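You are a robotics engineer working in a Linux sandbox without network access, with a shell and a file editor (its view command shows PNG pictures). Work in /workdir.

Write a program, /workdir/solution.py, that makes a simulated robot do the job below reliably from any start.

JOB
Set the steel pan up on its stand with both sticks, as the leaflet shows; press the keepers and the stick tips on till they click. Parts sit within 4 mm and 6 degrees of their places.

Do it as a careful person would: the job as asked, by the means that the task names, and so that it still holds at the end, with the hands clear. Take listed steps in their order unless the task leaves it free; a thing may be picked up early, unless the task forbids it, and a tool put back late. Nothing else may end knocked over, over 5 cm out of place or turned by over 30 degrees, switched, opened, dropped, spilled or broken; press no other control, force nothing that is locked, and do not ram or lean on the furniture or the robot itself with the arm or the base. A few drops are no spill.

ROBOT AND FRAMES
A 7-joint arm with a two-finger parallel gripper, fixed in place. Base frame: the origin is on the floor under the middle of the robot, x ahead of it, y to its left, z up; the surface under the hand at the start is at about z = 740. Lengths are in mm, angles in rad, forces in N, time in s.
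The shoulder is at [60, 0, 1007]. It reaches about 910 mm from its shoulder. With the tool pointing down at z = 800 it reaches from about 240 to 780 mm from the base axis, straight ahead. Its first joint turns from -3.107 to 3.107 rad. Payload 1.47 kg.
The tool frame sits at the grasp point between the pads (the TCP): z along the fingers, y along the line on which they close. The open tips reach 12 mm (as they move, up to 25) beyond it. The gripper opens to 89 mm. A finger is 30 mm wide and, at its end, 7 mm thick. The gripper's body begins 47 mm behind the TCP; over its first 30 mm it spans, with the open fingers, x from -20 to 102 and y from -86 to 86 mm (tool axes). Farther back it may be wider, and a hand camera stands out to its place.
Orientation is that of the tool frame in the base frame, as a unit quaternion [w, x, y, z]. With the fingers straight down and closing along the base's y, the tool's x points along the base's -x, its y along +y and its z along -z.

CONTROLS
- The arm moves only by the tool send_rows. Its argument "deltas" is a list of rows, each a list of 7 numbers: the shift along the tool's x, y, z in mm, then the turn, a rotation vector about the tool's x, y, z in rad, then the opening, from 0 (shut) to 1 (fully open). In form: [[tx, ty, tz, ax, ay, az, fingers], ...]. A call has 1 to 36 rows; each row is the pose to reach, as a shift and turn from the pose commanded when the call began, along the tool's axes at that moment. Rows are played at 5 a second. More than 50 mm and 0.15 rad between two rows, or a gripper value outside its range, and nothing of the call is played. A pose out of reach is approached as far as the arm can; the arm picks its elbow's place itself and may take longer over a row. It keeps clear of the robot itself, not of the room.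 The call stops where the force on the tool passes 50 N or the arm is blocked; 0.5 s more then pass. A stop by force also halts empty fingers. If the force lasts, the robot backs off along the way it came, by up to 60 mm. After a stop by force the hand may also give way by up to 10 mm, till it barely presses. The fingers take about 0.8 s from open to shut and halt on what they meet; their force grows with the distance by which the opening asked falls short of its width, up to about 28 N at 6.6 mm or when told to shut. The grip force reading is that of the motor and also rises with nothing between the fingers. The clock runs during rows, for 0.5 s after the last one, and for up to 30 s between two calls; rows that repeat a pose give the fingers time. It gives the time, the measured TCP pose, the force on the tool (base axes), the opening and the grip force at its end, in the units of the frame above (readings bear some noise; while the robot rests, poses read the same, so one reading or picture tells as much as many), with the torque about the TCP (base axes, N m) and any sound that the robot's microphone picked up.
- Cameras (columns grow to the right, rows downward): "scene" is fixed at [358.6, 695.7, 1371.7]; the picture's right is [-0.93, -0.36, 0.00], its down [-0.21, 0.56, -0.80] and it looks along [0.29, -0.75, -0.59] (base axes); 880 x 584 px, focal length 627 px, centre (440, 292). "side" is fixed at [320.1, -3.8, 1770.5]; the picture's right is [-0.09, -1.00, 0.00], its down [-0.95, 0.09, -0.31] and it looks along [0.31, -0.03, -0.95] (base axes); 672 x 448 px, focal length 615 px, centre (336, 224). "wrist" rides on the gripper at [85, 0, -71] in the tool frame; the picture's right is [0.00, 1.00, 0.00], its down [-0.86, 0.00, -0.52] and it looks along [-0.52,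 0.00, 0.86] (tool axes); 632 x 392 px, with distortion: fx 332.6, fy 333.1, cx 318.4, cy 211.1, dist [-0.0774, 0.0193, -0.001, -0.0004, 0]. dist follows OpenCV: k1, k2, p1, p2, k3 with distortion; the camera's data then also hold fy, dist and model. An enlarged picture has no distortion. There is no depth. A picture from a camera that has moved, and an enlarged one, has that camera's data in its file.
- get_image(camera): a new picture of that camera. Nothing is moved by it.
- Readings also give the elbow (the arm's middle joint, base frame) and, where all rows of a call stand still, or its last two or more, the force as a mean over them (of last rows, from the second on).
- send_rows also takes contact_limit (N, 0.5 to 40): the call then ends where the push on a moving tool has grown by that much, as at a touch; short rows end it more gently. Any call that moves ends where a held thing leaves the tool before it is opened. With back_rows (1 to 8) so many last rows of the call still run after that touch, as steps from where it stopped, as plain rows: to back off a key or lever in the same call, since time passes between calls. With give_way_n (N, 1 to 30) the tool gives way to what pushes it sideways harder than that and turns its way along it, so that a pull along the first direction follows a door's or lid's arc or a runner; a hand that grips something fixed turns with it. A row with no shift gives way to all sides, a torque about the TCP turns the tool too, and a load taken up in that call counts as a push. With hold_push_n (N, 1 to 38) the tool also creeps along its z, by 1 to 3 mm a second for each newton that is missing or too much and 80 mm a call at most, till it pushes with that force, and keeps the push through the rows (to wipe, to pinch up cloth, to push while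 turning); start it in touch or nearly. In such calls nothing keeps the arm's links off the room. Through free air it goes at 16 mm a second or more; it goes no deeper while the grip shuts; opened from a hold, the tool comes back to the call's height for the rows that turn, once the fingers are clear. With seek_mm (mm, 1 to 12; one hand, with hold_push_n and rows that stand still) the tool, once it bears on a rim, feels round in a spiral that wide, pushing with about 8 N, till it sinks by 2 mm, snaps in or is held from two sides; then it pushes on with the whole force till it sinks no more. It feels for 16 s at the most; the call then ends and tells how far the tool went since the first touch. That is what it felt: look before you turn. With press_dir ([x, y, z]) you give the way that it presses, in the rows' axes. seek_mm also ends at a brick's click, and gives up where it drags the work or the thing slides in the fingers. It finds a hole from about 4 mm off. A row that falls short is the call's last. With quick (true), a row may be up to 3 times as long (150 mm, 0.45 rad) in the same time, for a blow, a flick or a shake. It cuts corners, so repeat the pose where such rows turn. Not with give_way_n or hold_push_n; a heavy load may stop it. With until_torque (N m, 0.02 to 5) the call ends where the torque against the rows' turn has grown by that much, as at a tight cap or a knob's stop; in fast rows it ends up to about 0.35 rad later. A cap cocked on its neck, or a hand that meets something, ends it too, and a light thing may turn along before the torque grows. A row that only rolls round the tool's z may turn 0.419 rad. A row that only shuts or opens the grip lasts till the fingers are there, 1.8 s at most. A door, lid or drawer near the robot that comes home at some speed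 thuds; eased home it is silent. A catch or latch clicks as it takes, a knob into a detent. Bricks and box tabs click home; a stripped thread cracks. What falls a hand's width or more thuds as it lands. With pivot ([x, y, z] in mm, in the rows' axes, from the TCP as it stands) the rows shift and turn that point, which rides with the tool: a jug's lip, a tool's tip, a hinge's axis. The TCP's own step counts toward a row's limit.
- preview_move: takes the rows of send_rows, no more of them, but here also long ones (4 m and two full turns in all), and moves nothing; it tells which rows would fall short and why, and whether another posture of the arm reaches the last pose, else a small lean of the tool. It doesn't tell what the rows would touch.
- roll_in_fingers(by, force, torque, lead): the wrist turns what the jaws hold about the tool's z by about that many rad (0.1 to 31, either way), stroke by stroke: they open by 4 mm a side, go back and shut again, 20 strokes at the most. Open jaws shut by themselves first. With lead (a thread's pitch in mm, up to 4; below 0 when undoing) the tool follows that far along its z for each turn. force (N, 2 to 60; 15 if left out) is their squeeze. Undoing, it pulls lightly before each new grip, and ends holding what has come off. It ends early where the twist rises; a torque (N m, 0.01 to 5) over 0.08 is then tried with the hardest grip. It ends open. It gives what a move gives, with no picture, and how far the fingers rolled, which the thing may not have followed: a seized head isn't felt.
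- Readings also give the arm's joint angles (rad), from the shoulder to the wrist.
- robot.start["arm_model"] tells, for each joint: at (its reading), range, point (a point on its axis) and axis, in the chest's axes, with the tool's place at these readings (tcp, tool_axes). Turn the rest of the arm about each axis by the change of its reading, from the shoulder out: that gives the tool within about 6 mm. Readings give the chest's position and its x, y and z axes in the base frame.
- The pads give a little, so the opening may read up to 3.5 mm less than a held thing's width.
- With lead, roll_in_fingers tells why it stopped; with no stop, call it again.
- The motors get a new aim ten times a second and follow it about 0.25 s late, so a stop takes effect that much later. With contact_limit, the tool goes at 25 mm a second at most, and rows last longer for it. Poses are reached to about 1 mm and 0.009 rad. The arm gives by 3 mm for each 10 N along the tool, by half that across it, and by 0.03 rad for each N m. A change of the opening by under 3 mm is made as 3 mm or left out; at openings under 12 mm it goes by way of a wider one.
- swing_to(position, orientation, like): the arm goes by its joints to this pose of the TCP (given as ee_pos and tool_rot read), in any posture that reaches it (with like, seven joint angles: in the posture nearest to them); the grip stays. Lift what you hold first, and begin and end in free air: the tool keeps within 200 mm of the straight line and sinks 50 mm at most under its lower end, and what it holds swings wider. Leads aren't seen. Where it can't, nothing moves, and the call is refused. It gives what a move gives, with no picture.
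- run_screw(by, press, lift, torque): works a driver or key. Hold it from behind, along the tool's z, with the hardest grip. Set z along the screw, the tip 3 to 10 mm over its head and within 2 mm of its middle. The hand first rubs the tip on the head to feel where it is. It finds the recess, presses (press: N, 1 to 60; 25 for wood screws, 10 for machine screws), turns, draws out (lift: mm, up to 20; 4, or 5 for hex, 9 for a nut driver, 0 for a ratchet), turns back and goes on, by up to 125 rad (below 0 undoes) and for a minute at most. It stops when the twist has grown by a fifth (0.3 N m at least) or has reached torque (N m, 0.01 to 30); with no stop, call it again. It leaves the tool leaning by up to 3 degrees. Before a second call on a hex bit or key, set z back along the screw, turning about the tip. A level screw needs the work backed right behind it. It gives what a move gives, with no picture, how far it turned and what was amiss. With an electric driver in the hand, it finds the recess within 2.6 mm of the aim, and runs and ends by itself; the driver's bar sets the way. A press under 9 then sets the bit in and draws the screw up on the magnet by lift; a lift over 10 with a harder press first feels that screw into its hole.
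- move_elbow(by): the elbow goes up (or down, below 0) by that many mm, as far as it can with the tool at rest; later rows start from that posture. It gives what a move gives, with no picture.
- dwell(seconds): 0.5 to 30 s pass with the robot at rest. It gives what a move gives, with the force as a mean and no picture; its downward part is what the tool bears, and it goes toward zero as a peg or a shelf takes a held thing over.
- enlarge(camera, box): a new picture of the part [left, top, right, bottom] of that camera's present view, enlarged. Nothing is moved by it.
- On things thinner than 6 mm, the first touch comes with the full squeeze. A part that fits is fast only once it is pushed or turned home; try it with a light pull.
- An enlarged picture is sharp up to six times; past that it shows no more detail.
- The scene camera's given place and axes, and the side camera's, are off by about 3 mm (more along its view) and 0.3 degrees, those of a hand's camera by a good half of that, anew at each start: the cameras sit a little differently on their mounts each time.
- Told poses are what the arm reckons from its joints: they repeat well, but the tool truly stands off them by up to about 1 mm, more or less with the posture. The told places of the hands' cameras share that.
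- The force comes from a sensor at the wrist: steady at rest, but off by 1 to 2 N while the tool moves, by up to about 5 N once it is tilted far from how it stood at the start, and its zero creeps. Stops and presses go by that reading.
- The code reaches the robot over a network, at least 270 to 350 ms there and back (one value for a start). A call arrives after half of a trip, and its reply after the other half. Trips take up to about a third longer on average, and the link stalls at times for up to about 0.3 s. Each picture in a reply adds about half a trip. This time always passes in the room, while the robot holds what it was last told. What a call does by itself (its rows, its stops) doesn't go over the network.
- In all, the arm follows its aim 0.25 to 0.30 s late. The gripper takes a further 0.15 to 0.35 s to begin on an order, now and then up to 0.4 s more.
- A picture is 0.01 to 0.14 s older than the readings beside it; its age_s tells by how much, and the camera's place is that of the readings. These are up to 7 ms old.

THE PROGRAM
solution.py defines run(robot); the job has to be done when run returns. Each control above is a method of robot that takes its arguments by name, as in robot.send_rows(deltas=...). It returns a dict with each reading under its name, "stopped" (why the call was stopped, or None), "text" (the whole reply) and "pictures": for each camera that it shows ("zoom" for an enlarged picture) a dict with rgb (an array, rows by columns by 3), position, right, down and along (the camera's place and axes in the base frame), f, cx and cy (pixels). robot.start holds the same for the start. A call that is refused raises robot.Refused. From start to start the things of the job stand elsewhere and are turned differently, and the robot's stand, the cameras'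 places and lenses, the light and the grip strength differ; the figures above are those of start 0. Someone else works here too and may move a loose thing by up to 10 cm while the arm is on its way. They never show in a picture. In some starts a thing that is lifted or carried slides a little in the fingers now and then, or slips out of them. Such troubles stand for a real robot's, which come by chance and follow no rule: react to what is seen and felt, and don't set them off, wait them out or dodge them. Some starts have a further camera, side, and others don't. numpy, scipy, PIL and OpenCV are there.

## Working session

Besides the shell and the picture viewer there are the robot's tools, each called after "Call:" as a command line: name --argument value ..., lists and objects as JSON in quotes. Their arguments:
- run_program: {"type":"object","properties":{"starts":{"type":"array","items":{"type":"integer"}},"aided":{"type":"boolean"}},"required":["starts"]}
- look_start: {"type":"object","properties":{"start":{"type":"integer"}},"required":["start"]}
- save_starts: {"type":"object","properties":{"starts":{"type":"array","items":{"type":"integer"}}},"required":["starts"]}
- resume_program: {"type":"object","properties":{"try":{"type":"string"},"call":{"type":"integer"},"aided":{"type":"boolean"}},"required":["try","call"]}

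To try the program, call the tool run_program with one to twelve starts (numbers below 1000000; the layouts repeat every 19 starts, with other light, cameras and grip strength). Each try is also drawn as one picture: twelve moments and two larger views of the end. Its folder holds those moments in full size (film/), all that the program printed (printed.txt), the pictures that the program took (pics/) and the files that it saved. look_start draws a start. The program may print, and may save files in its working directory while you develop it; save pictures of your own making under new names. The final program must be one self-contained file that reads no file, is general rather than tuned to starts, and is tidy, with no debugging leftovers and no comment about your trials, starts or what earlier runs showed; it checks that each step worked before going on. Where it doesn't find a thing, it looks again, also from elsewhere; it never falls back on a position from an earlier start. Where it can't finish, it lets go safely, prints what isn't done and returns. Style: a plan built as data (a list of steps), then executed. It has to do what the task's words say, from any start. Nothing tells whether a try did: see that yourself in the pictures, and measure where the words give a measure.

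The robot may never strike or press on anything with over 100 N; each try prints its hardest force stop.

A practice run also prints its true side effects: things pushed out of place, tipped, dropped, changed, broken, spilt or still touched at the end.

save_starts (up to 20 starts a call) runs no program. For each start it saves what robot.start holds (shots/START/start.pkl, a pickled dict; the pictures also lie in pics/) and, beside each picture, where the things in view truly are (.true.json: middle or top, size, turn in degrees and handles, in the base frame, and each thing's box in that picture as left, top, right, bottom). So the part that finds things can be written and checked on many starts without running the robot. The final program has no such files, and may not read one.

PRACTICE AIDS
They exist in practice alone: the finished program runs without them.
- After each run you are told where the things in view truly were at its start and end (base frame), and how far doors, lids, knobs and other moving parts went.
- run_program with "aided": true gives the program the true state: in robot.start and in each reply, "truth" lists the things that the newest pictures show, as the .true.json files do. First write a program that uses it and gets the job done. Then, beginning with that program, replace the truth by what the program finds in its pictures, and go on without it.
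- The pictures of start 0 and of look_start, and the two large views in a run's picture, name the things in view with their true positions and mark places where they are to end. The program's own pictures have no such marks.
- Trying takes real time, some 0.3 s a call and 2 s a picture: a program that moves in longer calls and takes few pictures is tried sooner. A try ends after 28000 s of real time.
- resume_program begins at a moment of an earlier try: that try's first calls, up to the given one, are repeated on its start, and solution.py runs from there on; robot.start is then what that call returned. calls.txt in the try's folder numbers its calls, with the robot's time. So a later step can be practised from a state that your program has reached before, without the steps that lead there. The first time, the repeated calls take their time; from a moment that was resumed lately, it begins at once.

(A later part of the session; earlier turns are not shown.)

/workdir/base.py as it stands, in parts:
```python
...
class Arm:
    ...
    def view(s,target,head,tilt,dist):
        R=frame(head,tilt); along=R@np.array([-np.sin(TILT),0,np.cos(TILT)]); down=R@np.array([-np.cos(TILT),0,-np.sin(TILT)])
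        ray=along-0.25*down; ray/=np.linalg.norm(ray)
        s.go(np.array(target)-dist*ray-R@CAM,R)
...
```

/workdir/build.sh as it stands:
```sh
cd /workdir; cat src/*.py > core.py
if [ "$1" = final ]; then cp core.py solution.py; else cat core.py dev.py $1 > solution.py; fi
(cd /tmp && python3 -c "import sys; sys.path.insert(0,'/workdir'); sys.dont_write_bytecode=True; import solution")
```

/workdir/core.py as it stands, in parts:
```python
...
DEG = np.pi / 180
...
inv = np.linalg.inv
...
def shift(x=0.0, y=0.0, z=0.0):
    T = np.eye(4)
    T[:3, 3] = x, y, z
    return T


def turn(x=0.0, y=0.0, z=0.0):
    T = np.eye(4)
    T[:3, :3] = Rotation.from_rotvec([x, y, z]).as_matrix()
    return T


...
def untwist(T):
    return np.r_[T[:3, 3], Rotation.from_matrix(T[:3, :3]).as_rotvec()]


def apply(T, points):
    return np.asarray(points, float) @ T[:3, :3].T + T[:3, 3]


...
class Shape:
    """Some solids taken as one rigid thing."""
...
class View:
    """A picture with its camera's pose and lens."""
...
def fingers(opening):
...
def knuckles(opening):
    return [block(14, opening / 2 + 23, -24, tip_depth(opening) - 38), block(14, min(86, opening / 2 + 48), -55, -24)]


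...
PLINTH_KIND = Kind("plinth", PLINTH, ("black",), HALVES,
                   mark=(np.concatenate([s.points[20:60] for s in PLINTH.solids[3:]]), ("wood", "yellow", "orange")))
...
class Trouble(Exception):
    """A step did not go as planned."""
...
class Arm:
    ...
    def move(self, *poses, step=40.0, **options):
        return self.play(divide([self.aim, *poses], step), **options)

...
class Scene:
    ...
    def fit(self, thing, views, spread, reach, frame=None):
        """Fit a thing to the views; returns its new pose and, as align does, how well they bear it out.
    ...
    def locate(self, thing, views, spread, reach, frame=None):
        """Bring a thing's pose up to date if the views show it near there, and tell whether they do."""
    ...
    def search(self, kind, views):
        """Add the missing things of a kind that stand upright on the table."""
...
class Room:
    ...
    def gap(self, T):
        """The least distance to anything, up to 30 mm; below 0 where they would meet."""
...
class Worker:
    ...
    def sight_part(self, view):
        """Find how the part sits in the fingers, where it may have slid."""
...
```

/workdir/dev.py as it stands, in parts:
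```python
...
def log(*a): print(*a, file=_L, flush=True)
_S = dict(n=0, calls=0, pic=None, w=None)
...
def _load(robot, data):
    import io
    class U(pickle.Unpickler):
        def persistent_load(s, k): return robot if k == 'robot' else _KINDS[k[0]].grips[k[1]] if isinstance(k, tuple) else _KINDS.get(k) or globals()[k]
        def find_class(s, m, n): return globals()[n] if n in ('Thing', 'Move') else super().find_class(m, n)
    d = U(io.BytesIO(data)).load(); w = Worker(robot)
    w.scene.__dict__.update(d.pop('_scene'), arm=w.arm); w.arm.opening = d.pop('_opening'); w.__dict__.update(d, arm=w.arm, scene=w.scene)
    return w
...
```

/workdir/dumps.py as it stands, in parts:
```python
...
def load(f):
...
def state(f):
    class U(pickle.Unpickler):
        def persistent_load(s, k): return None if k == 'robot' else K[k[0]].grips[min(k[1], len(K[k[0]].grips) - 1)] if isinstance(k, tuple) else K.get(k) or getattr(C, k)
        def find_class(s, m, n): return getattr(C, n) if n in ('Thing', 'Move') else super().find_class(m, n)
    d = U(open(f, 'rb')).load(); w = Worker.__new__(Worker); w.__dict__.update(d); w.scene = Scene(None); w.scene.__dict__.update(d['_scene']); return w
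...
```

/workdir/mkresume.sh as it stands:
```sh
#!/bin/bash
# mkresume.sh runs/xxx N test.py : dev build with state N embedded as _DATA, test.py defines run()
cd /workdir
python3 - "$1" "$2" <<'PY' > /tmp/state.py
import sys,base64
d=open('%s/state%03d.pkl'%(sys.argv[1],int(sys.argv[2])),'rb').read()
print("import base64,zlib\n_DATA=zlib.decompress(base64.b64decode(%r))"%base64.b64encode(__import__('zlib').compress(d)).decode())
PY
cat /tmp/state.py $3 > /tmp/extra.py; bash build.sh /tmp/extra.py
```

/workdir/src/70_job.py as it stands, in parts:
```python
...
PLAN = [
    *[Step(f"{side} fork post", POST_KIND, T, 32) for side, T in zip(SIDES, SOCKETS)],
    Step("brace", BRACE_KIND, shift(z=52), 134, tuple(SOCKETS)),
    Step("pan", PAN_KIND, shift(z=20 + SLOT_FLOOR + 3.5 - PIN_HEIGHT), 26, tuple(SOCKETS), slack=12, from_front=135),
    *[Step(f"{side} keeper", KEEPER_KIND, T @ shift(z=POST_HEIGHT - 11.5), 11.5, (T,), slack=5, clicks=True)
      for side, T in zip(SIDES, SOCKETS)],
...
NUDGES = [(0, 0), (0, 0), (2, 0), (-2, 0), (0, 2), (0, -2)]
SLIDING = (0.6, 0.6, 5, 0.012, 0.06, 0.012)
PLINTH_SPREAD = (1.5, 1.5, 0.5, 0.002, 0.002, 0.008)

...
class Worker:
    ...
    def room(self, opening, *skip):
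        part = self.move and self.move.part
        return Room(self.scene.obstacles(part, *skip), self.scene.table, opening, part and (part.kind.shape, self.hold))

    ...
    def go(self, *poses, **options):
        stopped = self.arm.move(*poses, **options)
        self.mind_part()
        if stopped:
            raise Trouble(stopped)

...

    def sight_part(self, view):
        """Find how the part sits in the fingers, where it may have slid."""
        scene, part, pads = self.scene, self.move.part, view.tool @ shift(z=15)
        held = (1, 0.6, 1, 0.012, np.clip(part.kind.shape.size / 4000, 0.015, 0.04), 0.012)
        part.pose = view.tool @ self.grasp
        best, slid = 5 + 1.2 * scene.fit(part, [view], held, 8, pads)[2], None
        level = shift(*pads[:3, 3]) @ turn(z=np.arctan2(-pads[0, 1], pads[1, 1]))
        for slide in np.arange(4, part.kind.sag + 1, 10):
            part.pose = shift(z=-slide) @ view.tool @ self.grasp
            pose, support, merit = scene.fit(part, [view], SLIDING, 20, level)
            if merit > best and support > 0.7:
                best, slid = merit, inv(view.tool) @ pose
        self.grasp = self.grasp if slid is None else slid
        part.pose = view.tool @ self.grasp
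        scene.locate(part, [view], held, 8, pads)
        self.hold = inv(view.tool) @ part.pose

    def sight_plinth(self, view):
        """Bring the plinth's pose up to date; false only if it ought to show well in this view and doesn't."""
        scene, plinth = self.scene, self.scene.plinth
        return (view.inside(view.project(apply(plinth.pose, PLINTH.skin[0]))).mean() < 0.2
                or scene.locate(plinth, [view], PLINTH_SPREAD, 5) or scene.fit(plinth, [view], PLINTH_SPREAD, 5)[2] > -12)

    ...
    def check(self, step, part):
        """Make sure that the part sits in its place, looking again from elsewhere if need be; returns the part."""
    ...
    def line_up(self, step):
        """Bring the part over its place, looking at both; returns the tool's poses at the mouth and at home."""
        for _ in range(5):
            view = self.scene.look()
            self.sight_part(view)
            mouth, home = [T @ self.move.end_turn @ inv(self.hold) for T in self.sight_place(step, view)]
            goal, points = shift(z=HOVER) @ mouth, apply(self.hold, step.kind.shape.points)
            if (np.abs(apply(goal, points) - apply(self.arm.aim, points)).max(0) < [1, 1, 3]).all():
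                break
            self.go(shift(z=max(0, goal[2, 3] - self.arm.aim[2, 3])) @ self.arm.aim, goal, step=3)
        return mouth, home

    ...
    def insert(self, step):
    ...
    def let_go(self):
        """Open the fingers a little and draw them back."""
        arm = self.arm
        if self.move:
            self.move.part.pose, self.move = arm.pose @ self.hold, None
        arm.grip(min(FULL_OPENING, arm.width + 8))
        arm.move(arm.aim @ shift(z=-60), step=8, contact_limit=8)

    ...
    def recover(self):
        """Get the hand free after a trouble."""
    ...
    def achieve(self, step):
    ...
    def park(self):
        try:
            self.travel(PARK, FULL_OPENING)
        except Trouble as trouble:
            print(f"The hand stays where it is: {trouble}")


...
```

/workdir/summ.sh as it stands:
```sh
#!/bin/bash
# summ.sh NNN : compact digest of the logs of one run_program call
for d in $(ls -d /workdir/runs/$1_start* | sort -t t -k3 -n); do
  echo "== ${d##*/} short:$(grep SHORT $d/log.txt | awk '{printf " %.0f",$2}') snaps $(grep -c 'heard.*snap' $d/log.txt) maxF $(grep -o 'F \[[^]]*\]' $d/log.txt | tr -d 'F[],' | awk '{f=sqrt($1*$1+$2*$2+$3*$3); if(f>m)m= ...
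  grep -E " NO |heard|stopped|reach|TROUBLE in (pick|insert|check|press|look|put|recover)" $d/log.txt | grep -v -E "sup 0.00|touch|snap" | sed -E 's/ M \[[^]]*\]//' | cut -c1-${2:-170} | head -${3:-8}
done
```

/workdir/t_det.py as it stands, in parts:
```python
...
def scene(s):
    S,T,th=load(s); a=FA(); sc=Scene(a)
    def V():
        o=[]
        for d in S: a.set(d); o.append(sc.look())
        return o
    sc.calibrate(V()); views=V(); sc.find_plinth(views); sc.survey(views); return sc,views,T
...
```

View /tmp/a.png

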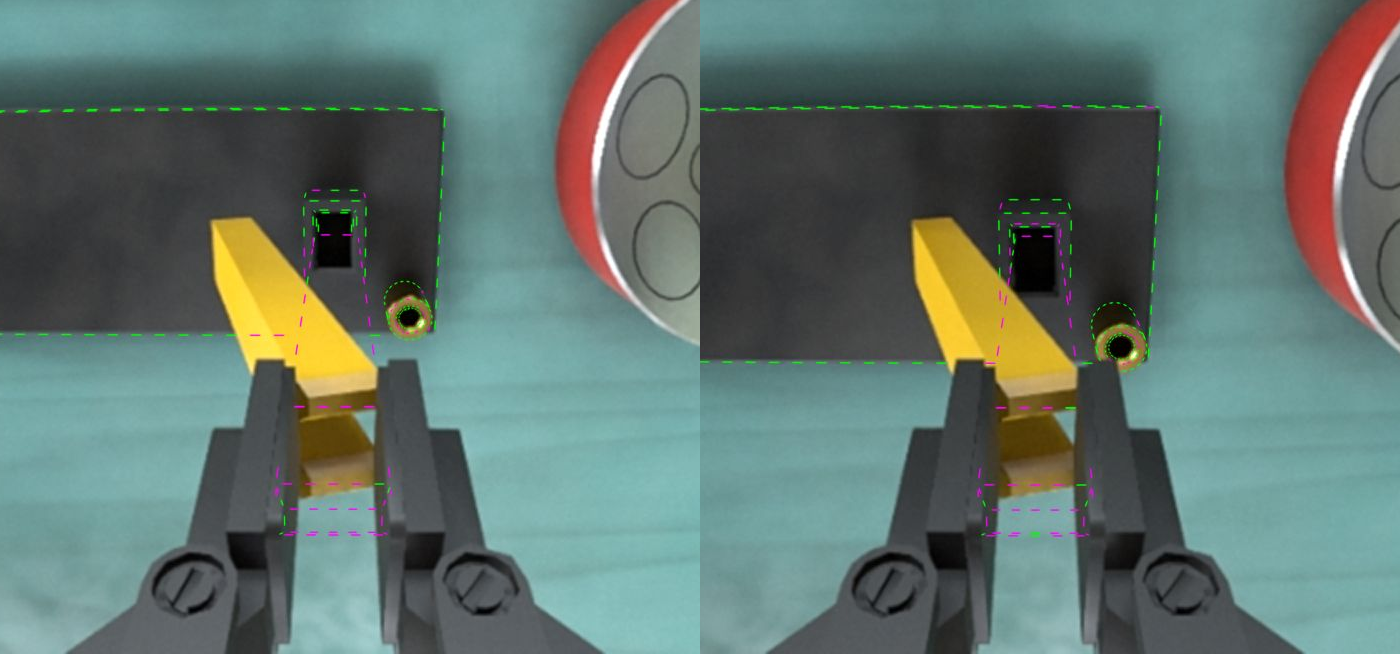

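```bash
cd /workdir && ls runs/039_start55/pics | head -4; cat t_held.py | cut -c1-220; for k in "fork post" brace pan keeper "stick tip" "stick"; do echo "$k: $(grep -h -B1 "HELD [0-9]* $k [0-9]" runs/037_start{40,44,52,59,63}/log.txt | grep -c ' NO ') / $(grep -h "HELD [0-9]* $k [0-9]" runs/037_start{40,44,52,59,63}/log.txt | wc -l)"; done; grep -h SLID runs/037_start{40,44,52,59,63}/log.txt | cut -c1-150
```

```text
072_wrist.json
072_wrist.png
074_wrist.json
074_wrist.png
"""in-hand fits against the recorded truth"""
from dumps import *
import glob, collections
def run(sight, verbose=False, pat='runs/03[6-9]*/held*.pkl'):
    E = collections.defaultdict(list); prev = None
    for f in sorted(glob.glob(pat)):
        d = pickle.load(open(f, 'rb')); s, (v,), k, _ = load(f)
        if prev is None or prev[0] != f[:-12] or prev[1] is not k or np.allclose(d['grasp'], d['nominal']) and v.n > prev[2] + 1:
            w = Worker.__new__(Worker); w.grasp = w.hold = d['nominal']
        prev = (f[:-12], k, v.n); w.scene = s; part = Thing(k, v.tool @ w.grasp); s.things.append(part); w.move = Move(0, part, None, 0, None, None)
        sight(w, v); t = d['truth']; H = turn(z=np.arctan2(-v.tool[0, 1], v.tool[1, 1]))[:3, :3]
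        e = np.r_[(part.middle - t['centre']) @ H, np.arccos(part.pose[2, 2].clip(-1, 1)) / DEG - t['tilt']]
        mv = (t['centre'] - apply(v.tool @ d['nominal'], k.shape.middle)) @ H
        E[k.name].append(e)
        if verbose and (np.abs(e) > [2.5, 2, 3, 2.5]).any(): print(f[5:-4], k.name, 'moved', mv.round(1), t['tilt'], 'err', e.round(1))
    for n, e in E.items(): e = np.array(e); print('%-10s n%3d mean' % (n, len(e)), e.mean(0).round(1), 'rms', np.sqrt((e ** 2).mean(0)).round(1), 'max', np.abs(e).max(0).round(1))
if __name__ == '__main__':
    def nominal(w, v): pass
    print('nominal'); run(nominal); print('now'); run(Worker.sight_part, len(sys.argv) > 1)
fork post: 0 / 22
brace: 0 / 10
pan: 0 / 12
keeper: 0 / 28
stick tip: 0 / 20
stick: 0 / 21
  HELD 31 keeper 0.75/15 1.00/30 0.31/-11 0.38/-9 SLID [-1.35 -0.16  0.05 -0.    0.05 -0.  ]
  HELD 43 stick 0.84/12 1.00/17 0.91/22 0.77/13 SLID [-1.91 -0.02 11.74  0.   -0.02  0.  ]
  HELD 34 keeper 0.78/17 1.00/31 0.97/19 0.51/-7 SLID [-1.34 -0.25  2.3  -0.    0.05  0.  ]
  HELD 28 keeper 0.83/16 0.88/23 1.00/30 0.31/-12 SLID [ 0.45  0.4   3.91 -0.   -0.19  0.  ]
  HELD 29 keeper 0.96/19 1.00/29 0.43/-5 0.42/-5 SLID [-1.34  0.9  -0.64 -0.    0.06  0.  ]
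  HELD 30 keeper 1.00/15 1.00/31 1.00/16 0.32/-11 SLID [ 2.15 -0.3   2.01  0.   -0.18  0.  ]
```

```bash
cd /workdir && for s in 40 44 52 59 63; do grep -E "HELD|SHORT|INSERT" runs/037_start$s/log.txt | grep -A4 SLID | sed '/INSERT/d' | cut -c1-110 | sed "s/^/$s/" ; done | grep -E "SLID|SHORT"; ./summ.sh 037 | grep == ; python3 t_held.py
```

```text
40  HELD 31 keeper 0.75/15 1.00/30 0.31/-11 0.38/-9 SLID [-1.35 -0.16  0.05 -0.    0.05 -0.  ]
40  SHORT 1.1
40  HELD 43 stick 0.84/12 1.00/17 0.91/22 0.77/13 SLID [-1.91 -0.02 11.74  0.   -0.02  0.  ]
40  SHORT -12.5
44  HELD 34 keeper 0.78/17 1.00/31 0.97/19 0.51/-7 SLID [-1.34 -0.25  2.3  -0.    0.05  0.  ]
44  SHORT 0.6
52  HELD 28 keeper 0.83/16 0.88/23 1.00/30 0.31/-12 SLID [ 0.45  0.4   3.91 -0.   -0.19  0.  ]
52  SHORT 8.6
59  HELD 29 keeper 0.96/19 1.00/29 0.43/-5 0.42/-5 SLID [-1.34  0.9  -0.64 -0.    0.06  0.  ]
59  SHORT 1.0
63  HELD 30 keeper 1.00/15 1.00/31 1.00/16 0.32/-11 SLID [ 2.15 -0.3   2.01  0.   -0.18  0.  ]
63  SHORT 8.0
== 037_start40 short: -1 -1 -1 1 1 1 -12 -1 11 12 snaps 4 maxF 5
== 037_start44 short: -1 -1 -1 1 0 1 -0 -0 12 13 snaps 4 maxF 5
== 037_start52 short: -0 -1 -0 0 9 0 0 -0 -0 11 12 snaps 4 maxF 5
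== 037_start55 short: -0 snaps 0 maxF 8
== 037_start59 short: -1 0 -1 0 1 0 -1 1 12 12 snaps 4 maxF 5
== 037_start63 short: 28 -2 -2 -1 1 8 -1 1 -2 -1 11 10 snaps 4 maxF 5
nominal
fork post  n 51 mean [-1.2  0.2  1.5  0.2] rms [2.4 0.7 4.8 1.3] max [ 7.3  2.3 23.4  5.9]
brace      n 17 mean [ 0.1  0.4 -0.1  0.1] rms [0.8 0.5 0.7 0.3] max [1.8 1.  1.6 0.5]
pan        n 25 mean [-2.2 -0.3  4.1  0.3] rms [2.7 0.5 4.6 1.2] max [5.1 1.2 6.8 2. ]
keeper     n 27 mean [-0.7  0.  -1.1  0.1] rms [1.2 0.4 1.7 0.3] max [2.8 1.  4.3 0.6]
stick      n 22 mean [0.1 0.1 0.  0.3] rms [1.  0.6 0.9 0.5] max [2.2 1.2 2.1 0.9]
stick tip  n 16 mean [-0.8  0.1 -0.   0.1] rms [0.9 0.5 0.5 0.3] max [1.9 0.8 0.9 0.6]
now
fork post  n 51 mean [-0.8  0.3  0.2  0.1] rms [1.6 0.7 1.  0.4] max [3.6 2.3 2.2 1. ]
brace      n 17 mean [-0.6  0.2 -0.7  0.3] rms [1.  0.6 1.1 0.6] max [2.2 1.1 2.3 1.2]
pan        n 25 mean [-0.6  0.  -0.3 -0.1] rms [0.8 0.5 0.7 0.4] max [1.4 1.1 1.7 0.7]
keeper     n 27 mean [ 0.2 -0.1 -1.4 -0. ] rms [1.  0.5 1.5 0.9] max [1.9 1.1 2.9 2. ]
stick      n 22 mean [-0.3  0.1 -0.   0.3] rms [0.7 0.5 0.9 0.6] max [1.5 1.  2.1 1.2]
stick tip  n 16 mean [-0.6 -0.1 -0.4  0. ] rms [0.8 0.5 0.6 0.3] max [1.9 0.7 1.4 0.7]
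```

```bash
cd /workdir && python3 - <<'E'
import cv2, numpy as np
ims=[cv2.imread('runs/037_start%s/o%03d.jpg'%a)[200:720,420:860] for a in ((63,30),(52,28),(40,43),(40,44))]
cv2.imwrite('/tmp/a.png',np.hstack(ims))
E
ls runs/037_start63/pics | wc -l; ls runs/037_start63/pics | head -4; cat runs/037_start63/pics/$(ls runs/037_start63/pics | head -1) | tr -d ' \n' | cut -c1-400
```

```text
162
000_scene.json
000_scene.png
000_side.json
000_side.png
{"position":[57.1,520.9,1460.9],"right":[-0.6783,-0.7348,0.0],"down":[-0.493,0.455,-0.7416],"along":[0.5449,-0.503,-0.6709],"f":704.8,"cx":440.0,"cy":292.0,"age_s":0.051}
```

View /tmp/a.png

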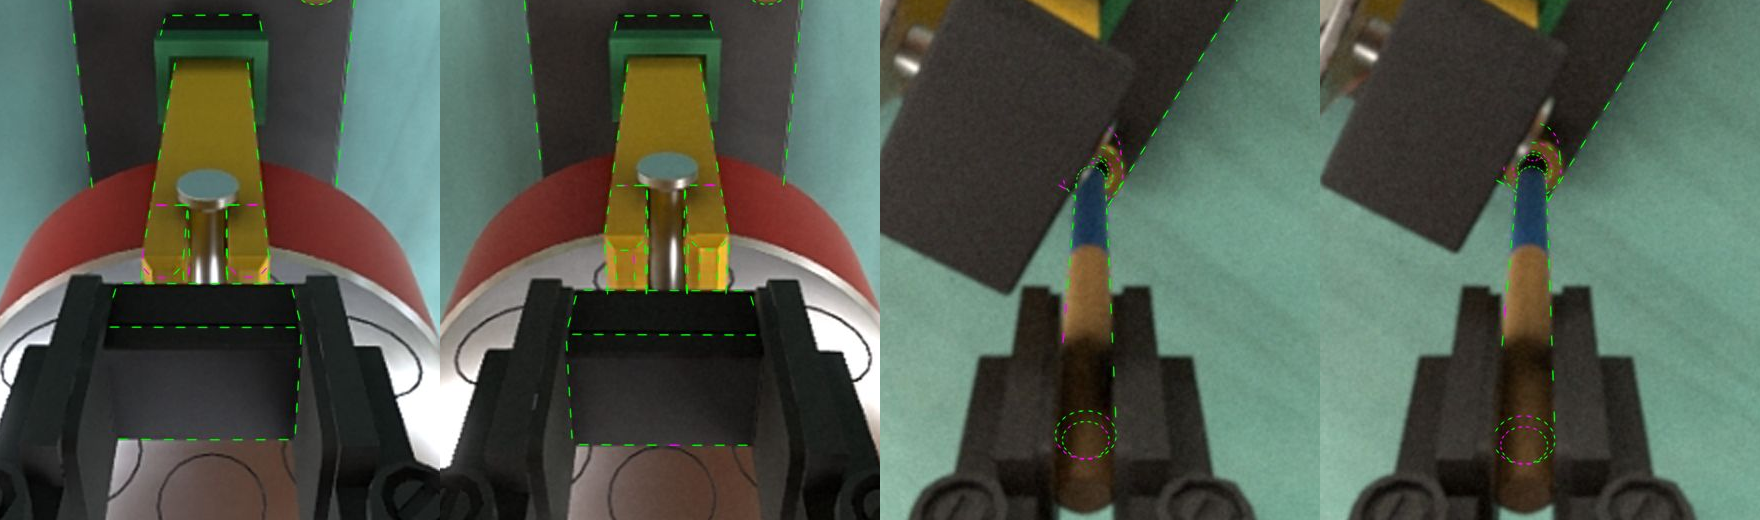

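```bash
cd /workdir && cat > t_slide.py <<'E'
"""sight_part on the first two views of every recorded insertion; prints the slides that it finds"""
from dumps import *
import glob, re, json
from multiprocessing import Pool
def picview(run, n, scene, opening):
    f = [f for f in sorted(glob.glob(run + '/pics/*_wrist.json'), key=lambda f: int(f.split('/')[-1].split('_')[0])) if '/000_' not in f][n - 1]
    v = View(dict(json.load(open(f)), rgb=cv2.imread(f[:-4] + 'png')[..., ::-1]))
    v.tool, v.opening, v.mount = v.pose @ inv(inv(scene.error) @ scene.mount), opening, scene.mount; v.pose = v.tool @ v.mount
    v.covers = [(C.cover(opening), inv(v.mount))] if hasattr(C, 'cover') else [(Shape(*fingers(opening).solids, knuckles(opening)[0]), inv(v.mount))]; v.n = n
    return v
def cases(run):
    st = None
    for l in open(run + '/log.txt'):
        if l.startswith('STATE'): st = int(l.split()[1]) if 'insert' in l else None; k = 0
        if l.startswith('  mv'): w = float(re.search(r' w ([\d.]+)', l).group(1))
        if l.startswith('  HELD') and st and k < 2: k += 1; yield run, '%s/state%03d.pkl' % (run, st), int(l.split()[1]), w
def one(a):
    run, sf, n, width = a; w = state(sf); w.scene.plinth = next(t for t in w.scene.things if t.kind is PLINTH_KIND)
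    v = picview(run, n, w.scene, width); g = w.grasp; w.sight_part(v); p = w.move.part
    d = p.middle - apply(v.tool @ g, p.kind.shape.middle); rot = untwist(w.hold @ inv(g))[3:] / DEG
    return run[5:], n, p.kind.name, g is not w.grasp, d, rot, w.scene.fit(p, [v], [.2] * 3 + [.002] * 3, 2)[1:]
if __name__ == '__main__':
    A = [c for p in sys.argv[1:] for r in sorted(glob.glob('runs/' + p)) for c in cases(r)]
    A += [('runs/039_start55', 'runs/037_start55/state051.pkl', n, 15.5) for n in (1, 2, 3, 5)]
    R = Pool(2).map(one, A); print(len(R), 'views')
    for r in R:
        if r[3] or r[6][0] < .6 or np.abs(r[5]).max() > 4: print(*r[:4], r[4].round(1), r[5].round(0), '%.2f/%.0f' % r[6])
E
python3 t_slide.py '034*' '037*'
```

```text
226 views
034_start33 74 stick tip True [-0.6 -0.3 -1.6] [-0. -4. -0.] 1.00/19
034_start35 61 stick tip True [-0.2 -0.4 -0.9] [-0. -4. -0.] 1.00/18
037_start40 30 keeper True [-0.3  0.9 -1.2] [0. 2. 0.] 0.97/29
037_start40 31 keeper True [-0.3  1.1 -1.4] [-0.  3.  0.] 0.97/29
037_start44 34 keeper True [-0.8  0.9 -2.3] [-0.  3.  0.] 0.97/28
037_start44 35 keeper True [-0.7  1.  -2.3] [-0.  3. -0.] 0.87/22
037_start44 42 stick True [ -1.2  -1.6 -11.4] [-0. -2. -0.] 0.92/22
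039_start55 1 fork post False [0. 0. 0.] [-0.  0.  0.] 0.28/-18
039_start55 2 fork post False [0. 0. 0.] [-0. -0.  0.] 0.38/-15
039_start55 3 fork post False [0. 0. 0.] [-0.  0.  0.] 0.41/-11
039_start55 5 fork post False [0. 0. 0.] [ 0. -0. -0.] 0.39/-12
```

```bash
cd /workdir && python3 - <<'E'
def sub(p, *pairs):
    s=open(p).read()
    for a,b in pairs:
        assert s.count(a)==1,(p,a,s.count(a)); s=s.replace(a,b)
    open(p,'w').write(s)
s=open('src/70_job.py').read()
old=s[s.index("    def sight_part"):s.index("    def sight_plinth")]
new='''    def sight_part(self, view):
        """Find how the part sits in the fingers: it may have slid down, and then hang askew from its very top."""
        scene, part, pads = self.scene, self.move.part, view.tool @ shift(z=15)
        swing = np.clip(part.kind.shape.size / 4000, 0.015, 0.04)
        held = (1, 0.6, 1, 0.012, swing, 0.012)
        part.pose = view.tool @ self.grasp
        _, support, merit = scene.fit(part, [view], held, 8, pads)
        guesses = [(slide, 0, (0.6, 0.6, 5, 0.012, 1.5 * swing, 0.012)) for slide in np.arange(4, part.kind.sag + 1, 10)]
        guesses += [(part.kind.sag - 6, skew, (2, 2, 5, 0.06, 0.08, 0.03)) for skew in (-0.25, -0.1, 0.1, 0.25) if support < 0.6]
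        best, slid = 5 + 1.2 * max(merit, 0), None
        level = shift(*pads[:3, 3]) @ turn(z=np.arctan2(-pads[0, 1], pads[1, 1]))
        for slide, skew, spread in guesses:
            part.pose = level @ turn(x=skew) @ shift(z=-slide) @ inv(level) @ view.tool @ self.grasp
            pose, support, merit = scene.fit(part, [view], spread, 20, level)
            if merit > best and support > 0.7:
                best, slid = merit, inv(view.tool) @ pose
        self.grasp = self.grasp if slid is None else slid
        part.pose = view.tool @ self.grasp
        scene.locate(part, [view], held, 8, pads)
        self.hold = inv(view.tool) @ part.pose

'''
sub('src/70_job.py',(old,new),("SLIDING = (0.6, 0.6, 5, 0.012, 0.06, 0.012)\n",""))
E
bash build.sh; python3 t_slide.py '034*' '037*'; python3 t_held.py | tail -6
```

```text
226 views
037_start44 34 keeper True [-0.8  1.  -2.4] [-0.  3. -0.] 0.97/28
037_start44 35 keeper True [-0.7  1.2 -2.4] [-0.  3.  0.] 0.90/24
037_start59 29 keeper True [-0.9  0.6  0.2] [0. 2. 0.] 0.96/25
039_start55 1 fork post True [  1.5  21.2 -32.5] [15.  0.  4.] 0.87/42
039_start55 2 fork post True [  1.5  21.2 -32.5] [15.  0.  4.] 0.87/39
039_start55 3 fork post True [  0.9  21.7 -32.4] [16. -0.  4.] 0.90/42
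039_start55 5 fork post True [ -0.3  23.3 -32.5] [17. -1.  4.] 0.88/49
fork post  n 51 mean [-0.8  0.3  0.2  0.1] rms [1.6 0.7 1.  0.4] max [3.6 2.3 2.2 1. ]
brace      n 17 mean [-0.6  0.2 -0.7  0.3] rms [1.  0.6 1.1 0.6] max [2.2 1.1 2.3 1.2]
pan        n 25 mean [-0.6  0.  -0.3 -0.1] rms [0.8 0.5 0.7 0.4] max [1.4 1.1 1.7 0.7]
keeper     n 27 mean [ 0.2 -0.1 -1.3  0. ] rms [0.9 0.5 1.4 1. ] max [1.9 1.1 2.9 2.2]
stick      n 22 mean [-0.3  0.1 -0.   0.3] rms [0.7 0.5 0.9 0.6] max [1.5 1.  2.1 1.2]
stick tip  n 16 mean [-0.6 -0.1 -0.4  0. ] rms [0.8 0.5 0.6 0.3] max [1.9 0.7 1.4 0.7]
```

```bash
cd /workdir && python3 - <<'E'
p='src/70_job.py'; s=open(p).read()
a='''                break
            self.go(shift(z=max(0, goal[2, 3]'''
assert a in s
s=s.replace(a,'''                break
            if self.room(self.arm.width).gap(goal) < -6:
                raise Trouble(f"the {step.kind.name} sits too crooked in the fingers")
            self.go(shift(z=max(0, goal[2, 3]''')
open(p,'w').write(s)
E
cat > /tmp/t55.py <<'E'

def run(robot):
    w = _load(robot, _DATA); _S['n'] = 0; step = PLAN[0]; part = w.move.part; left = list(PLAN)
    w.go(shift(z=34) @ w.arm.aim, step=6)
    try: w.insert(step); w.let_go(); w.check(step, part).seat = step.seat; left.pop(0)
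    except Trouble as t: print(t); w.recover()
    while left and w.achieve(left[0]): left.pop(0)
    w.park(); print('left', [s.name for s in left])
E
bash mkresume.sh runs/037_start55 51 /tmp/t55.py
```

```text
(no output)
```

Call:
resume_program --try "037_start55" --call 51

```text
start 55: the program crashed; ended at 111 s after 1 calls; force stops 0; side effects: none; picture: runs/040_start55/film.png
truly, at the start (base frame, mm): steel pan plinth middle [635.0, -51.0, 766.0], turned -92.0 degrees; yellow fork post middle [740.0, 370.0, 835.0], turned -104.0 degrees; pan stick middle [710.0, 248.0, 819.0], turned -104.0 degrees; yellow fork post middle [725.0, 311.0, 835.0], turned -104.0 degrees; pan stick middle [697.0, 195.0, 819.0], turned -104.0 degrees; green brace middle [772.0, -43.0, 746.0], turned -89.0 degrees; steel pan middle [661.0, -369.0, 791.0], turned 14.0 degrees; black keeper middle [550.0, 316.0, 748.0], turned -127.0 degrees; orange stick tip middle [468.0, 173.0, 750.0], turned -119.0 degrees; black keeper middle [542.0, 224.0, 748.0], turned -68.0 degrees; orange stick tip middle [519.0, 145.0, 750.0], turned -78.0 degrees
truly, at the end (base frame, mm): steel pan plinth middle [635.0, -51.0, 766.0], turned -92.0 degrees; yellow fork post middle [740.0, 370.0, 835.0], turned -104.0 degrees; pan stick middle [710.0, 248.0, 819.0], turned -104.0 degrees; yellow fork post middle [724.0, 311.0, 835.0], turned -104.0 degrees; pan stick middle [697.0, 195.0, 819.0], turned -104.0 degrees; green brace middle [772.0, -43.0, 746.0], turned -89.0 degrees; steel pan middle [661.0, -369.0, 791.0], turned 14.0 degrees; black keeper middle [550.0, 316.0, 748.0], turned -127.0 degrees; orange stick tip middle [468.0, 173.0, 750.0], turned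 -119.0 degrees; black keeper middle [542.0, 224.0, 748.0], turned -68.0 degrees; orange stick tip middle [519.0, 145.0, 750.0], turned -78.0 degrees; post holder middle [718.0, 282.0, 758.0], turned -104.0 degrees; leaflet middle [960.0, 64.0, 873.0], turned -92.0 degrees
Traceback (most recent call last):
  File "solution.py", line 1664, in run
    w.go(shift(z=34) @ w.arm.aim, step=6)
    ~~~~^^^^^^^^^^^^^^^^^^^^^^^^^^^^^^^^^
  File "solution.py", line 1186, in go
    self.mind_part()
    ~~~~~~~~~~~~~~^^
  File "solution.py", line 1182, in mind_part
    raise Trouble(f"the {part.kind.name} has left the fingers")
<run_path>.Trouble: the fork post has left the fingers
```

```bash
cd /workdir && cat > /tmp/t55.py <<'E'

def run(robot):
    w = _load(robot, _DATA); _S['n'] = 0; step = PLAN[0]; part = w.move.part; left = list(PLAN)
    try: w.go(shift(z=34) @ w.arm.aim, step=6); w.insert(step); w.let_go(); w.check(step, part).seat = step.seat; left.pop(0)
    except Trouble as t: print(t); w.recover()
    while left and w.achieve(left[0]): left.pop(0)
    w.park(); print('left', [s.name for s in left])
E
bash mkresume.sh runs/037_start55 51 /tmp/t55.py
```

```text
(no output)
```

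Call:
resume_program --try "037_start55" --call 51

```text
start 55: the program ran to its end; ended at 531 s after 178 calls; force stops 0; side effects: none; picture: runs/041_start55/film.png
truly, at the start (base frame, mm): steel pan plinth middle [635.0, -51.0, 766.0], turned -92.0 degrees; yellow fork post middle [740.0, 370.0, 835.0], turned -104.0 degrees; pan stick middle [710.0, 248.0, 819.0], turned -104.0 degrees; yellow fork post middle [725.0, 311.0, 835.0], turned -104.0 degrees; pan stick middle [697.0, 195.0, 819.0], turned -104.0 degrees; green brace middle [772.0, -43.0, 746.0], turned -89.0 degrees; steel pan middle [661.0, -369.0, 791.0], turned 14.0 degrees; black keeper middle [550.0, 316.0, 748.0], turned -127.0 degrees; orange stick tip middle [468.0, 173.0, 750.0], turned -119.0 degrees; black keeper middle [542.0, 224.0, 748.0], turned -68.0 degrees; orange stick tip middle [519.0, 145.0, 750.0], turned -78.0 degrees
truly, at the end (base frame, mm): steel pan plinth middle [635.0, -51.0, 766.0], turned -92.0 degrees; yellow fork post middle [638.0, 61.0, 843.0], turned -92.0 degrees; pan stick middle [601.0, 98.0, 827.0], turned -152.0 degrees; yellow fork post middle [631.0, -163.0, 843.0], turned -91.0 degrees; pan stick middle [592.0, -197.0, 827.0], turned -92.0 degrees; green brace middle [635.0, -51.0, 798.0], turned 88.0 degrees; steel pan middle [635.0, -51.0, 869.0], turned 88.0 degrees; black keeper middle [631.0, -163.0, 923.0], turned 89.0 degrees; orange stick tip middle [601.0, 98.0, 889.0], turned 149.0 degrees; black keeper middle [638.0, 61.0, 923.0], turned -92.0 degrees; orange stick tip middle [592.0, -197.0, 889.0], turned -79.0 degrees
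left []
```

```bash
cd /workdir && grep -v -E "^  err|STATE" runs/041_start55/log.txt | sed -E 's/ M \[[^]]*\]//; s/ j \[[^]]*\]//; s/ +/ /g' | cut -c1-150 | sed -n '4,24p'; ./summ.sh 041
```

```text
 route [[662, 278, 976], [631, -163, 976], [631, -163, 998]] gap 21
 mv 117s [631.2, -162.8, 996.7] F [0.4, 0.0, -0.8] w 15.5 28.1 
 see [1] fork post OK [-0.1 0. 0. ] [0. 0.1 0. ] sup 0.81 col 0.95 at [ 635.9 -119.6 814.6]
 HELD 1 fork post 0.44/-7 0.54/3 0.62/6 0.59/10 SLID [-7.48 -1.63 33.24 0.26 0.01 0.07]
 see [1] plinth OK [ 0.3 -0.6 -1. ] [ 0. -0.1 -0. ] sup 0.90 col 0.91 at [635.2 -51.5 740. ]
 mv 120s [630.0, -156.1, 988.9] F [0.6, -0.1, -0.7] w 15.5 27.9 
 see [2] fork post OK [-0.5 0.2 -0.8] [-0. 0. 0.2] sup 0.88 col 0.94 at [ 632.3 -162.8 801. ]
 HELD 2 fork post 0.88/47 0.88/47 0.88/47 0.42/-15 
 see [2] plinth OK [ 0.1 0.6 -0.6] [ 0. 0. -0.4] sup 0.92 col 0.96 at [635.9 -51.6 740. ]
 mv 126s [631.1, -156.4, 947.7] F [0.1, -0.1, 0.4] w 15.5 27.6 stopped in row 20: touch 
 SHORT -0.2
 mv 128s [630.2, -157.1, 947.9] F [0.4, 0.0, -0.1] w 23.5 0.0 
 mv 131s [616.6, -139.8, 1003.3] F [0.2, 0.2, -0.1] w 23.5 0.1 
CHECK right fork post cpu 2
 see [3] plinth OK [ 0.2 0.1 -0.6] [0. 0. 0.4] sup 0.83 col 0.97 at [636. -51.8 740. ]
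 see [3] fork post OK [-0.3 -0.4 -0.2] [ 0.1 -0.1 0.2] sup 0.80 col 0.96 at [ 632. -163.5 759.8]
 SITS right fork post True [-0.3 -0.4 -0.2] [ 0.1 -0.1 0.2]
PERFORM left fork post cpu 2
 chose grip 4 cost 22 [737. 370. 905.] tilt 28 cam +0.5 over 0 -> seat [637. 60. 913.] tilt 28 cam +0.5 j [0.2 0.3 0.3] over 0
PICK cpu 2
 route [[695, 381, 987]] gap 30
== 041_start55 short: -0 4 -2 3 1 -0 -0 -0 12 12 snaps 4 maxF 5
```

```bash
cd /workdir && bash build.sh && cp -r src /tmp/src_042
```

```text
(no output)
```

Call:
run_program --starts '[71,74,78,82,90,93,112,131]'

```text
start 71: the program ran to its end; ended at 519 s after 217 calls; force stops 0; side effects: none; picture: runs/042_start71/film.png
truly, at the start (base frame, mm): steel pan plinth middle [577.0, -26.0, 766.0], turned -93.0 degrees; yellow fork post middle [710.0, 392.0, 835.0], turned -94.0 degrees; pan stick middle [701.0, 267.0, 819.0], turned -94.0 degrees; yellow fork post middle [706.0, 332.0, 835.0], turned -94.0 degrees; pan stick middle [698.0, 212.0, 819.0], turned -94.0 degrees; green brace middle [757.0, -75.0, 746.0], turned -121.0 degrees; steel pan middle [603.0, -374.0, 791.0], turned -1.0 degrees; black keeper middle [628.0, 356.0, 748.0], turned -89.0 degrees; orange stick tip middle [482.0, 205.0, 750.0], turned -83.0 degrees; black keeper middle [627.0, 301.0, 748.0], turned -119.0 degrees; orange stick tip middle [524.0, 225.0, 750.0], turned -95.0 degrees
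truly, at the end (base frame, mm): steel pan plinth middle [577.0, -26.0, 766.0], turned -93.0 degrees; yellow fork post middle [584.0, 85.0, 843.0], turned -93.0 degrees; pan stick middle [548.0, 123.0, 827.0], turned -153.0 degrees; yellow fork post middle [571.0, -138.0, 843.0], turned -93.0 degrees; pan stick middle [531.0, -172.0, 827.0], turned -93.0 degrees; green brace middle [578.0, -27.0, 798.0], turned -93.0 degrees; steel pan middle [577.0, -26.0, 869.0], turned 87.0 degrees; black keeper middle [571.0, -138.0, 923.0], turned 87.0 degrees; orange stick tip middle [531.0, -172.0, 890.0], turned -86.0 degrees; black keeper middle [584.0, 85.0, 923.0], turned -93.0 degrees; orange stick tip middle [548.0, 123.0, 889.0], turned 172.0 degrees
left keeper: the keeper is not where it was
Done.

start 74: the program ran to its end; ended at 617 s after 250 calls; force stops 0; side effects: none; picture: runs/042_start74/film.png
truly, at the start (base frame, mm): steel pan plinth middle [635.0, -51.0, 766.0], turned -92.0 degrees; yellow fork post middle [740.0, 370.0, 835.0], turned -104.0 degrees; pan stick middle [710.0, 248.0, 819.0], turned -104.0 degrees; yellow fork post middle [725.0, 311.0, 835.0], turned -104.0 degrees; pan stick middle [697.0, 195.0, 819.0], turned -104.0 degrees; green brace middle [772.0, -43.0, 746.0], turned -89.0 degrees; steel pan middle [661.0, -369.0, 791.0], turned 14.0 degrees; black keeper middle [550.0, 316.0, 748.0], turned -127.0 degrees; orange stick tip middle [468.0, 173.0, 750.0], turned -119.0 degrees; black keeper middle [542.0, 224.0, 748.0], turned -68.0 degrees; orange stick tip middle [519.0, 145.0, 750.0], turned -78.0 degrees; post holder middle [718.0, 282.0, 758.0], turned -104.0 degrees
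truly, at the end (base frame, mm): steel pan plinth middle [635.0, -51.0, 766.0], turned -92.0 degrees; yellow fork post middle [639.0, 61.0, 843.0], turned -92.0 degrees; pan stick middle [601.0, 98.0, 827.0], turned -152.0 degrees; yellow fork post middle [631.0, -163.0, 843.0], turned -91.0 degrees; pan stick middle [592.0, -198.0, 827.0], turned -92.0 degrees; green brace middle [635.0, -51.0, 798.0], turned 88.0 degrees; steel pan middle [634.0, -50.0, 869.0], turned 88.0 degrees; black keeper middle [631.0, -163.0, 923.0], turned 88.0 degrees; orange stick tip middle [601.0, 98.0, 889.0], turned 150.0 degrees; black keeper middle [639.0, 61.0, 923.0], turned -92.0 degrees; orange stick tip middle [592.0, -198.0, 890.0], turned -80.0 degrees
left fork post: the fork post has left the fingers
Done.

start 78: the program ran to its end; ended at 453 s after 188 calls; force stops 0; side effects: none; picture: runs/042_start78/film.png
truly, at the start (base frame, mm): steel pan plinth middle [569.0, -32.0, 766.0], turned -83.0 degrees; yellow fork post middle [733.0, 338.0, 835.0], turned -93.0 degrees; pan stick middle [727.0, 213.0, 819.0], turned -93.0 degrees; yellow fork post middle [730.0, 278.0, 835.0], turned -93.0 degrees; pan stick middle [724.0, 159.0, 819.0], turned -93.0 degrees; green brace middle [717.0, -22.0, 746.0], turned -85.0 degrees; steel pan middle [625.0, -338.0, 791.0], turned 13.0 degrees; black keeper middle [542.0, 314.0, 748.0], turned -57.0 degrees; orange stick tip middle [640.0, 251.0, 750.0], turned -69.0 degrees; black keeper middle [655.0, 350.0, 748.0], turned -75.0 degrees; orange stick tip middle [531.0, 189.0, 750.0], turned -76.0 degrees; post holder middle [729.0, 248.0, 758.0], turned -93.0 degrees
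truly, at the end (base frame, mm): steel pan plinth middle [569.0, -32.0, 766.0], turned -83.0 degrees; yellow fork post middle [556.0, 79.0, 843.0], turned -84.0 degrees; pan stick middle [514.0, 110.0, 827.0], turned -129.0 degrees; yellow fork post middle [581.0, -143.0, 843.0], turned -83.0 degrees; pan stick middle [547.0, -183.0, 827.0], turned -68.0 degrees; green brace middle [569.0, -32.0, 798.0], turned -83.0 degrees; steel pan middle [568.0, -33.0, 869.0], turned 97.0 degrees; black keeper middle [581.0, -143.0, 923.0], turned 97.0 degrees; orange stick tip middle [514.0, 110.0, 889.0], turned -123.0 degrees; black keeper middle [556.0, 79.0, 923.0], turned -84.0 degrees; orange stick tip middle [547.0, -183.0, 890.0], turned -85.0 degrees
Done.

start 82: the program ran to its end; ended at 474 s after 198 calls; force stops 0; side effects: none; picture: runs/042_start82/film.png
truly, at the start (base frame, mm): steel pan plinth middle [605.0, -30.0, 766.0], turned -77.0 degrees; yellow fork post middle [712.0, 414.0, 835.0], turned -93.0 degrees; pan stick middle [706.0, 290.0, 819.0], turned -93.0 degrees; yellow fork post middle [709.0, 354.0, 835.0], turned -93.0 degrees; pan stick middle [703.0, 235.0, 819.0], turned -93.0 degrees; green brace middle [776.0, -30.0, 746.0], turned -86.0 degrees; steel pan middle [611.0, -366.0, 791.0], turned 25.0 degrees; black keeper middle [563.0, 416.0, 748.0], turned -109.0 degrees; orange stick tip middle [591.0, 282.0, 750.0], turned -112.0 degrees; black keeper middle [609.0, 337.0, 748.0], turned -63.0 degrees; orange stick tip middle [516.0, 182.0, 750.0], turned -126.0 degrees
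truly, at the end (base frame, mm): steel pan plinth middle [605.0, -30.0, 766.0], turned -77.0 degrees; yellow fork post middle [579.0, 79.0, 843.0], turned -77.0 degrees; pan stick middle [534.0, 106.0, 827.0], turned -136.0 degrees; yellow fork post middle [630.0, -139.0, 843.0], turned -77.0 degrees; pan stick middle [600.0, -183.0, 827.0], turned -79.0 degrees; green brace middle [605.0, -31.0, 798.0], turned -77.0 degrees; steel pan middle [605.0, -29.0, 869.0], turned 103.0 degrees; black keeper middle [579.0, 79.0, 923.0], turned 103.0 degrees; orange stick tip middle [534.0, 106.0, 889.0], turned 171.0 degrees; black keeper middle [630.0, -139.0, 923.0], turned 103.0 degrees; orange stick tip middle [600.0, -183.0, 890.0], turned -158.0 degrees
Done.

start 90: the program ran to its end; ended at 681 s after 280 calls; force stops 0; side effects: none; picture: runs/042_start90/film.png
truly, at the start (base frame, mm): steel pan plinth middle [577.0, -26.0, 766.0], turned -93.0 degrees; yellow fork post middle [710.0, 392.0, 835.0], turned -94.0 degrees; pan stick middle [701.0, 267.0, 819.0], turned -94.0 degrees; yellow fork post middle [706.0, 332.0, 835.0], turned -94.0 degrees; pan stick middle [698.0, 212.0, 819.0], turned -94.0 degrees; green brace middle [757.0, -75.0, 746.0], turned -121.0 degrees; steel pan middle [603.0, -374.0, 791.0], turned -1.0 degrees; black keeper middle [628.0, 356.0, 748.0], turned -89.0 degrees; orange stick tip middle [482.0, 205.0, 750.0], turned -83.0 degrees; black keeper middle [627.0, 301.0, 748.0], turned -119.0 degrees; orange stick tip middle [524.0, 225.0, 750.0], turned -95.0 degrees
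truly, at the end (base frame, mm): steel pan plinth middle [577.0, -26.0, 766.0], turned -93.0 degrees; yellow fork post middle [584.0, 86.0, 843.0], turned -93.0 degrees; pan stick middle [548.0, 124.0, 827.0], turned -153.0 degrees; yellow fork post middle [571.0, -138.0, 843.0], turned -93.0 degrees; pan stick middle [531.0, -172.0, 827.0], turned -94.0 degrees; green brace middle [577.0, -26.0, 798.0], turned 87.0 degrees; steel pan middle [578.0, -26.0, 869.0], turned 87.0 degrees; black keeper middle [571.0, -138.0, 923.0], turned 86.0 degrees; orange stick tip middle [531.0, -172.0, 889.0], turned -115.0 degrees; black keeper middle [584.0, 86.0, 923.0], turned -94.0 degrees; orange stick tip middle [548.0, 124.0, 889.0], turned -173.0 degrees
brace: the brace is not where it was
pan: the pan has left the fingers
right stick tip: the stick tip has left the fingers
Done.

start 93: the program ran to its end; ended at 465 s after 190 calls; force stops 0; side effects: none; picture: runs/042_start93/film.png
truly, at the start (base frame, mm): steel pan plinth middle [635.0, -51.0, 766.0], turned -92.0 degrees; yellow fork post middle [740.0, 370.0, 835.0], turned -104.0 degrees; pan stick middle [710.0, 248.0, 819.0], turned -104.0 degrees; yellow fork post middle [725.0, 311.0, 835.0], turned -104.0 degrees; pan stick middle [697.0, 195.0, 819.0], turned -104.0 degrees; green brace middle [772.0, -43.0, 746.0], turned -89.0 degrees; steel pan middle [661.0, -369.0, 791.0], turned 14.0 degrees; black keeper middle [550.0, 316.0, 748.0], turned -127.0 degrees; orange stick tip middle [468.0, 173.0, 750.0], turned -119.0 degrees; black keeper middle [542.0, 224.0, 748.0], turned -68.0 degrees; orange stick tip middle [519.0, 145.0, 750.0], turned -78.0 degrees
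truly, at the end (base frame, mm): steel pan plinth middle [635.0, -51.0, 766.0], turned -92.0 degrees; yellow fork post middle [638.0, 61.0, 843.0], turned -92.0 degrees; pan stick middle [601.0, 98.0, 827.0], turned -152.0 degrees; yellow fork post middle [631.0, -163.0, 843.0], turned -92.0 degrees; pan stick middle [592.0, -197.0, 827.0], turned -91.0 degrees; green brace middle [635.0, -51.0, 798.0], turned 88.0 degrees; steel pan middle [635.0, -51.0, 869.0], turned 88.0 degrees; black keeper middle [631.0, -163.0, 923.0], turned 87.0 degrees; orange stick tip middle [601.0, 98.0, 889.0], turned 164.0 degrees; black keeper middle [638.0, 61.0, 923.0], turned -92.0 degrees; orange stick tip middle [592.0, -197.0, 889.0], turned -79.0 degrees
Done.

start 112: the program ran to its end; ended at 436 s after 182 calls; force stops 0; side effects: none; picture: runs/042_start112/film.png
truly, at the start (base frame, mm): steel pan plinth middle [635.0, -50.0, 766.0], turned -92.0 degrees; yellow fork post middle [740.0, 370.0, 835.0], turned -104.0 degrees; pan stick middle [710.0, 249.0, 819.0], turned -104.0 degrees; yellow fork post middle [725.0, 312.0, 835.0], turned -104.0 degrees; pan stick middle [696.0, 195.0, 819.0], turned -104.0 degrees; green brace middle [772.0, -43.0, 746.0], turned -89.0 degrees; steel pan middle [661.0, -368.0, 791.0], turned 14.0 degrees; black keeper middle [550.0, 316.0, 748.0], turned -127.0 degrees; orange stick tip middle [468.0, 173.0, 750.0], turned -119.0 degrees; black keeper middle [542.0, 225.0, 748.0], turned -68.0 degrees; orange stick tip middle [519.0, 145.0, 750.0], turned -78.0 degrees; post holder middle [718.0, 283.0, 758.0], turned -104.0 degrees
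truly, at the end (base frame, mm): steel pan plinth middle [635.0, -50.0, 766.0], turned -92.0 degrees; yellow fork post middle [638.0, 61.0, 843.0], turned -92.0 degrees; pan stick middle [601.0, 99.0, 827.0], turned -154.0 degrees; yellow fork post middle [631.0, -163.0, 843.0], turned -92.0 degrees; pan stick middle [592.0, -197.0, 827.0], turned -92.0 degrees; green brace middle [635.0, -51.0, 798.0], turned 88.0 degrees; steel pan middle [635.0, -50.0, 869.0], turned 88.0 degrees; black keeper middle [631.0, -163.0, 923.0], turned 89.0 degrees; orange stick tip middle [601.0, 99.0, 890.0], turned 162.0 degrees; black keeper middle [638.0, 61.0, 923.0], turned -92.0 degrees; orange stick tip middle [592.0, -197.0, 890.0], turned -79.0 degrees
Done.

start 131: the program ran to its end; ended at 509 s after 216 calls; force stops 0; side effects: none; picture: runs/042_start131/film.png
truly, at the start (base frame, mm): steel pan plinth middle [635.0, -50.0, 766.0], turned -92.0 degrees; yellow fork post middle [740.0, 370.0, 835.0], turned -104.0 degrees; pan stick middle [710.0, 249.0, 819.0], turned -104.0 degrees; yellow fork post middle [725.0, 312.0, 835.0], turned -104.0 degrees; pan stick middle [696.0, 195.0, 819.0], turned -104.0 degrees; green brace middle [772.0, -43.0, 746.0], turned -89.0 degrees; steel pan middle [661.0, -368.0, 791.0], turned 14.0 degrees; black keeper middle [550.0, 316.0, 748.0], turned -127.0 degrees; orange stick tip middle [468.0, 173.0, 750.0], turned -119.0 degrees; black keeper middle [542.0, 225.0, 748.0], turned -68.0 degrees; orange stick tip middle [519.0, 145.0, 750.0], turned -78.0 degrees
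truly, at the end (base frame, mm): steel pan plinth middle [635.0, -50.0, 766.0], turned -92.0 degrees; yellow fork post middle [638.0, 62.0, 843.0], turned -92.0 degrees; pan stick middle [601.0, 99.0, 827.0], turned -152.0 degrees; yellow fork post middle [631.0, -162.0, 843.0], turned -91.0 degrees; pan stick middle [592.0, -197.0, 827.0], turned -92.0 degrees; green brace middle [635.0, -50.0, 798.0], turned -92.0 degrees; steel pan middle [635.0, -50.0, 869.0], turned 88.0 degrees; black keeper middle [631.0, -162.0, 923.0], turned 89.0 degrees; orange stick tip middle [601.0, 99.0, 889.0], turned 164.0 degrees; black keeper middle [638.0, 62.0, 923.0], turned -92.0 degrees; orange stick tip middle [592.0, -197.0, 890.0], turned -136.0 degrees
right stick tip: the stick tip is not where it was
Done.
```

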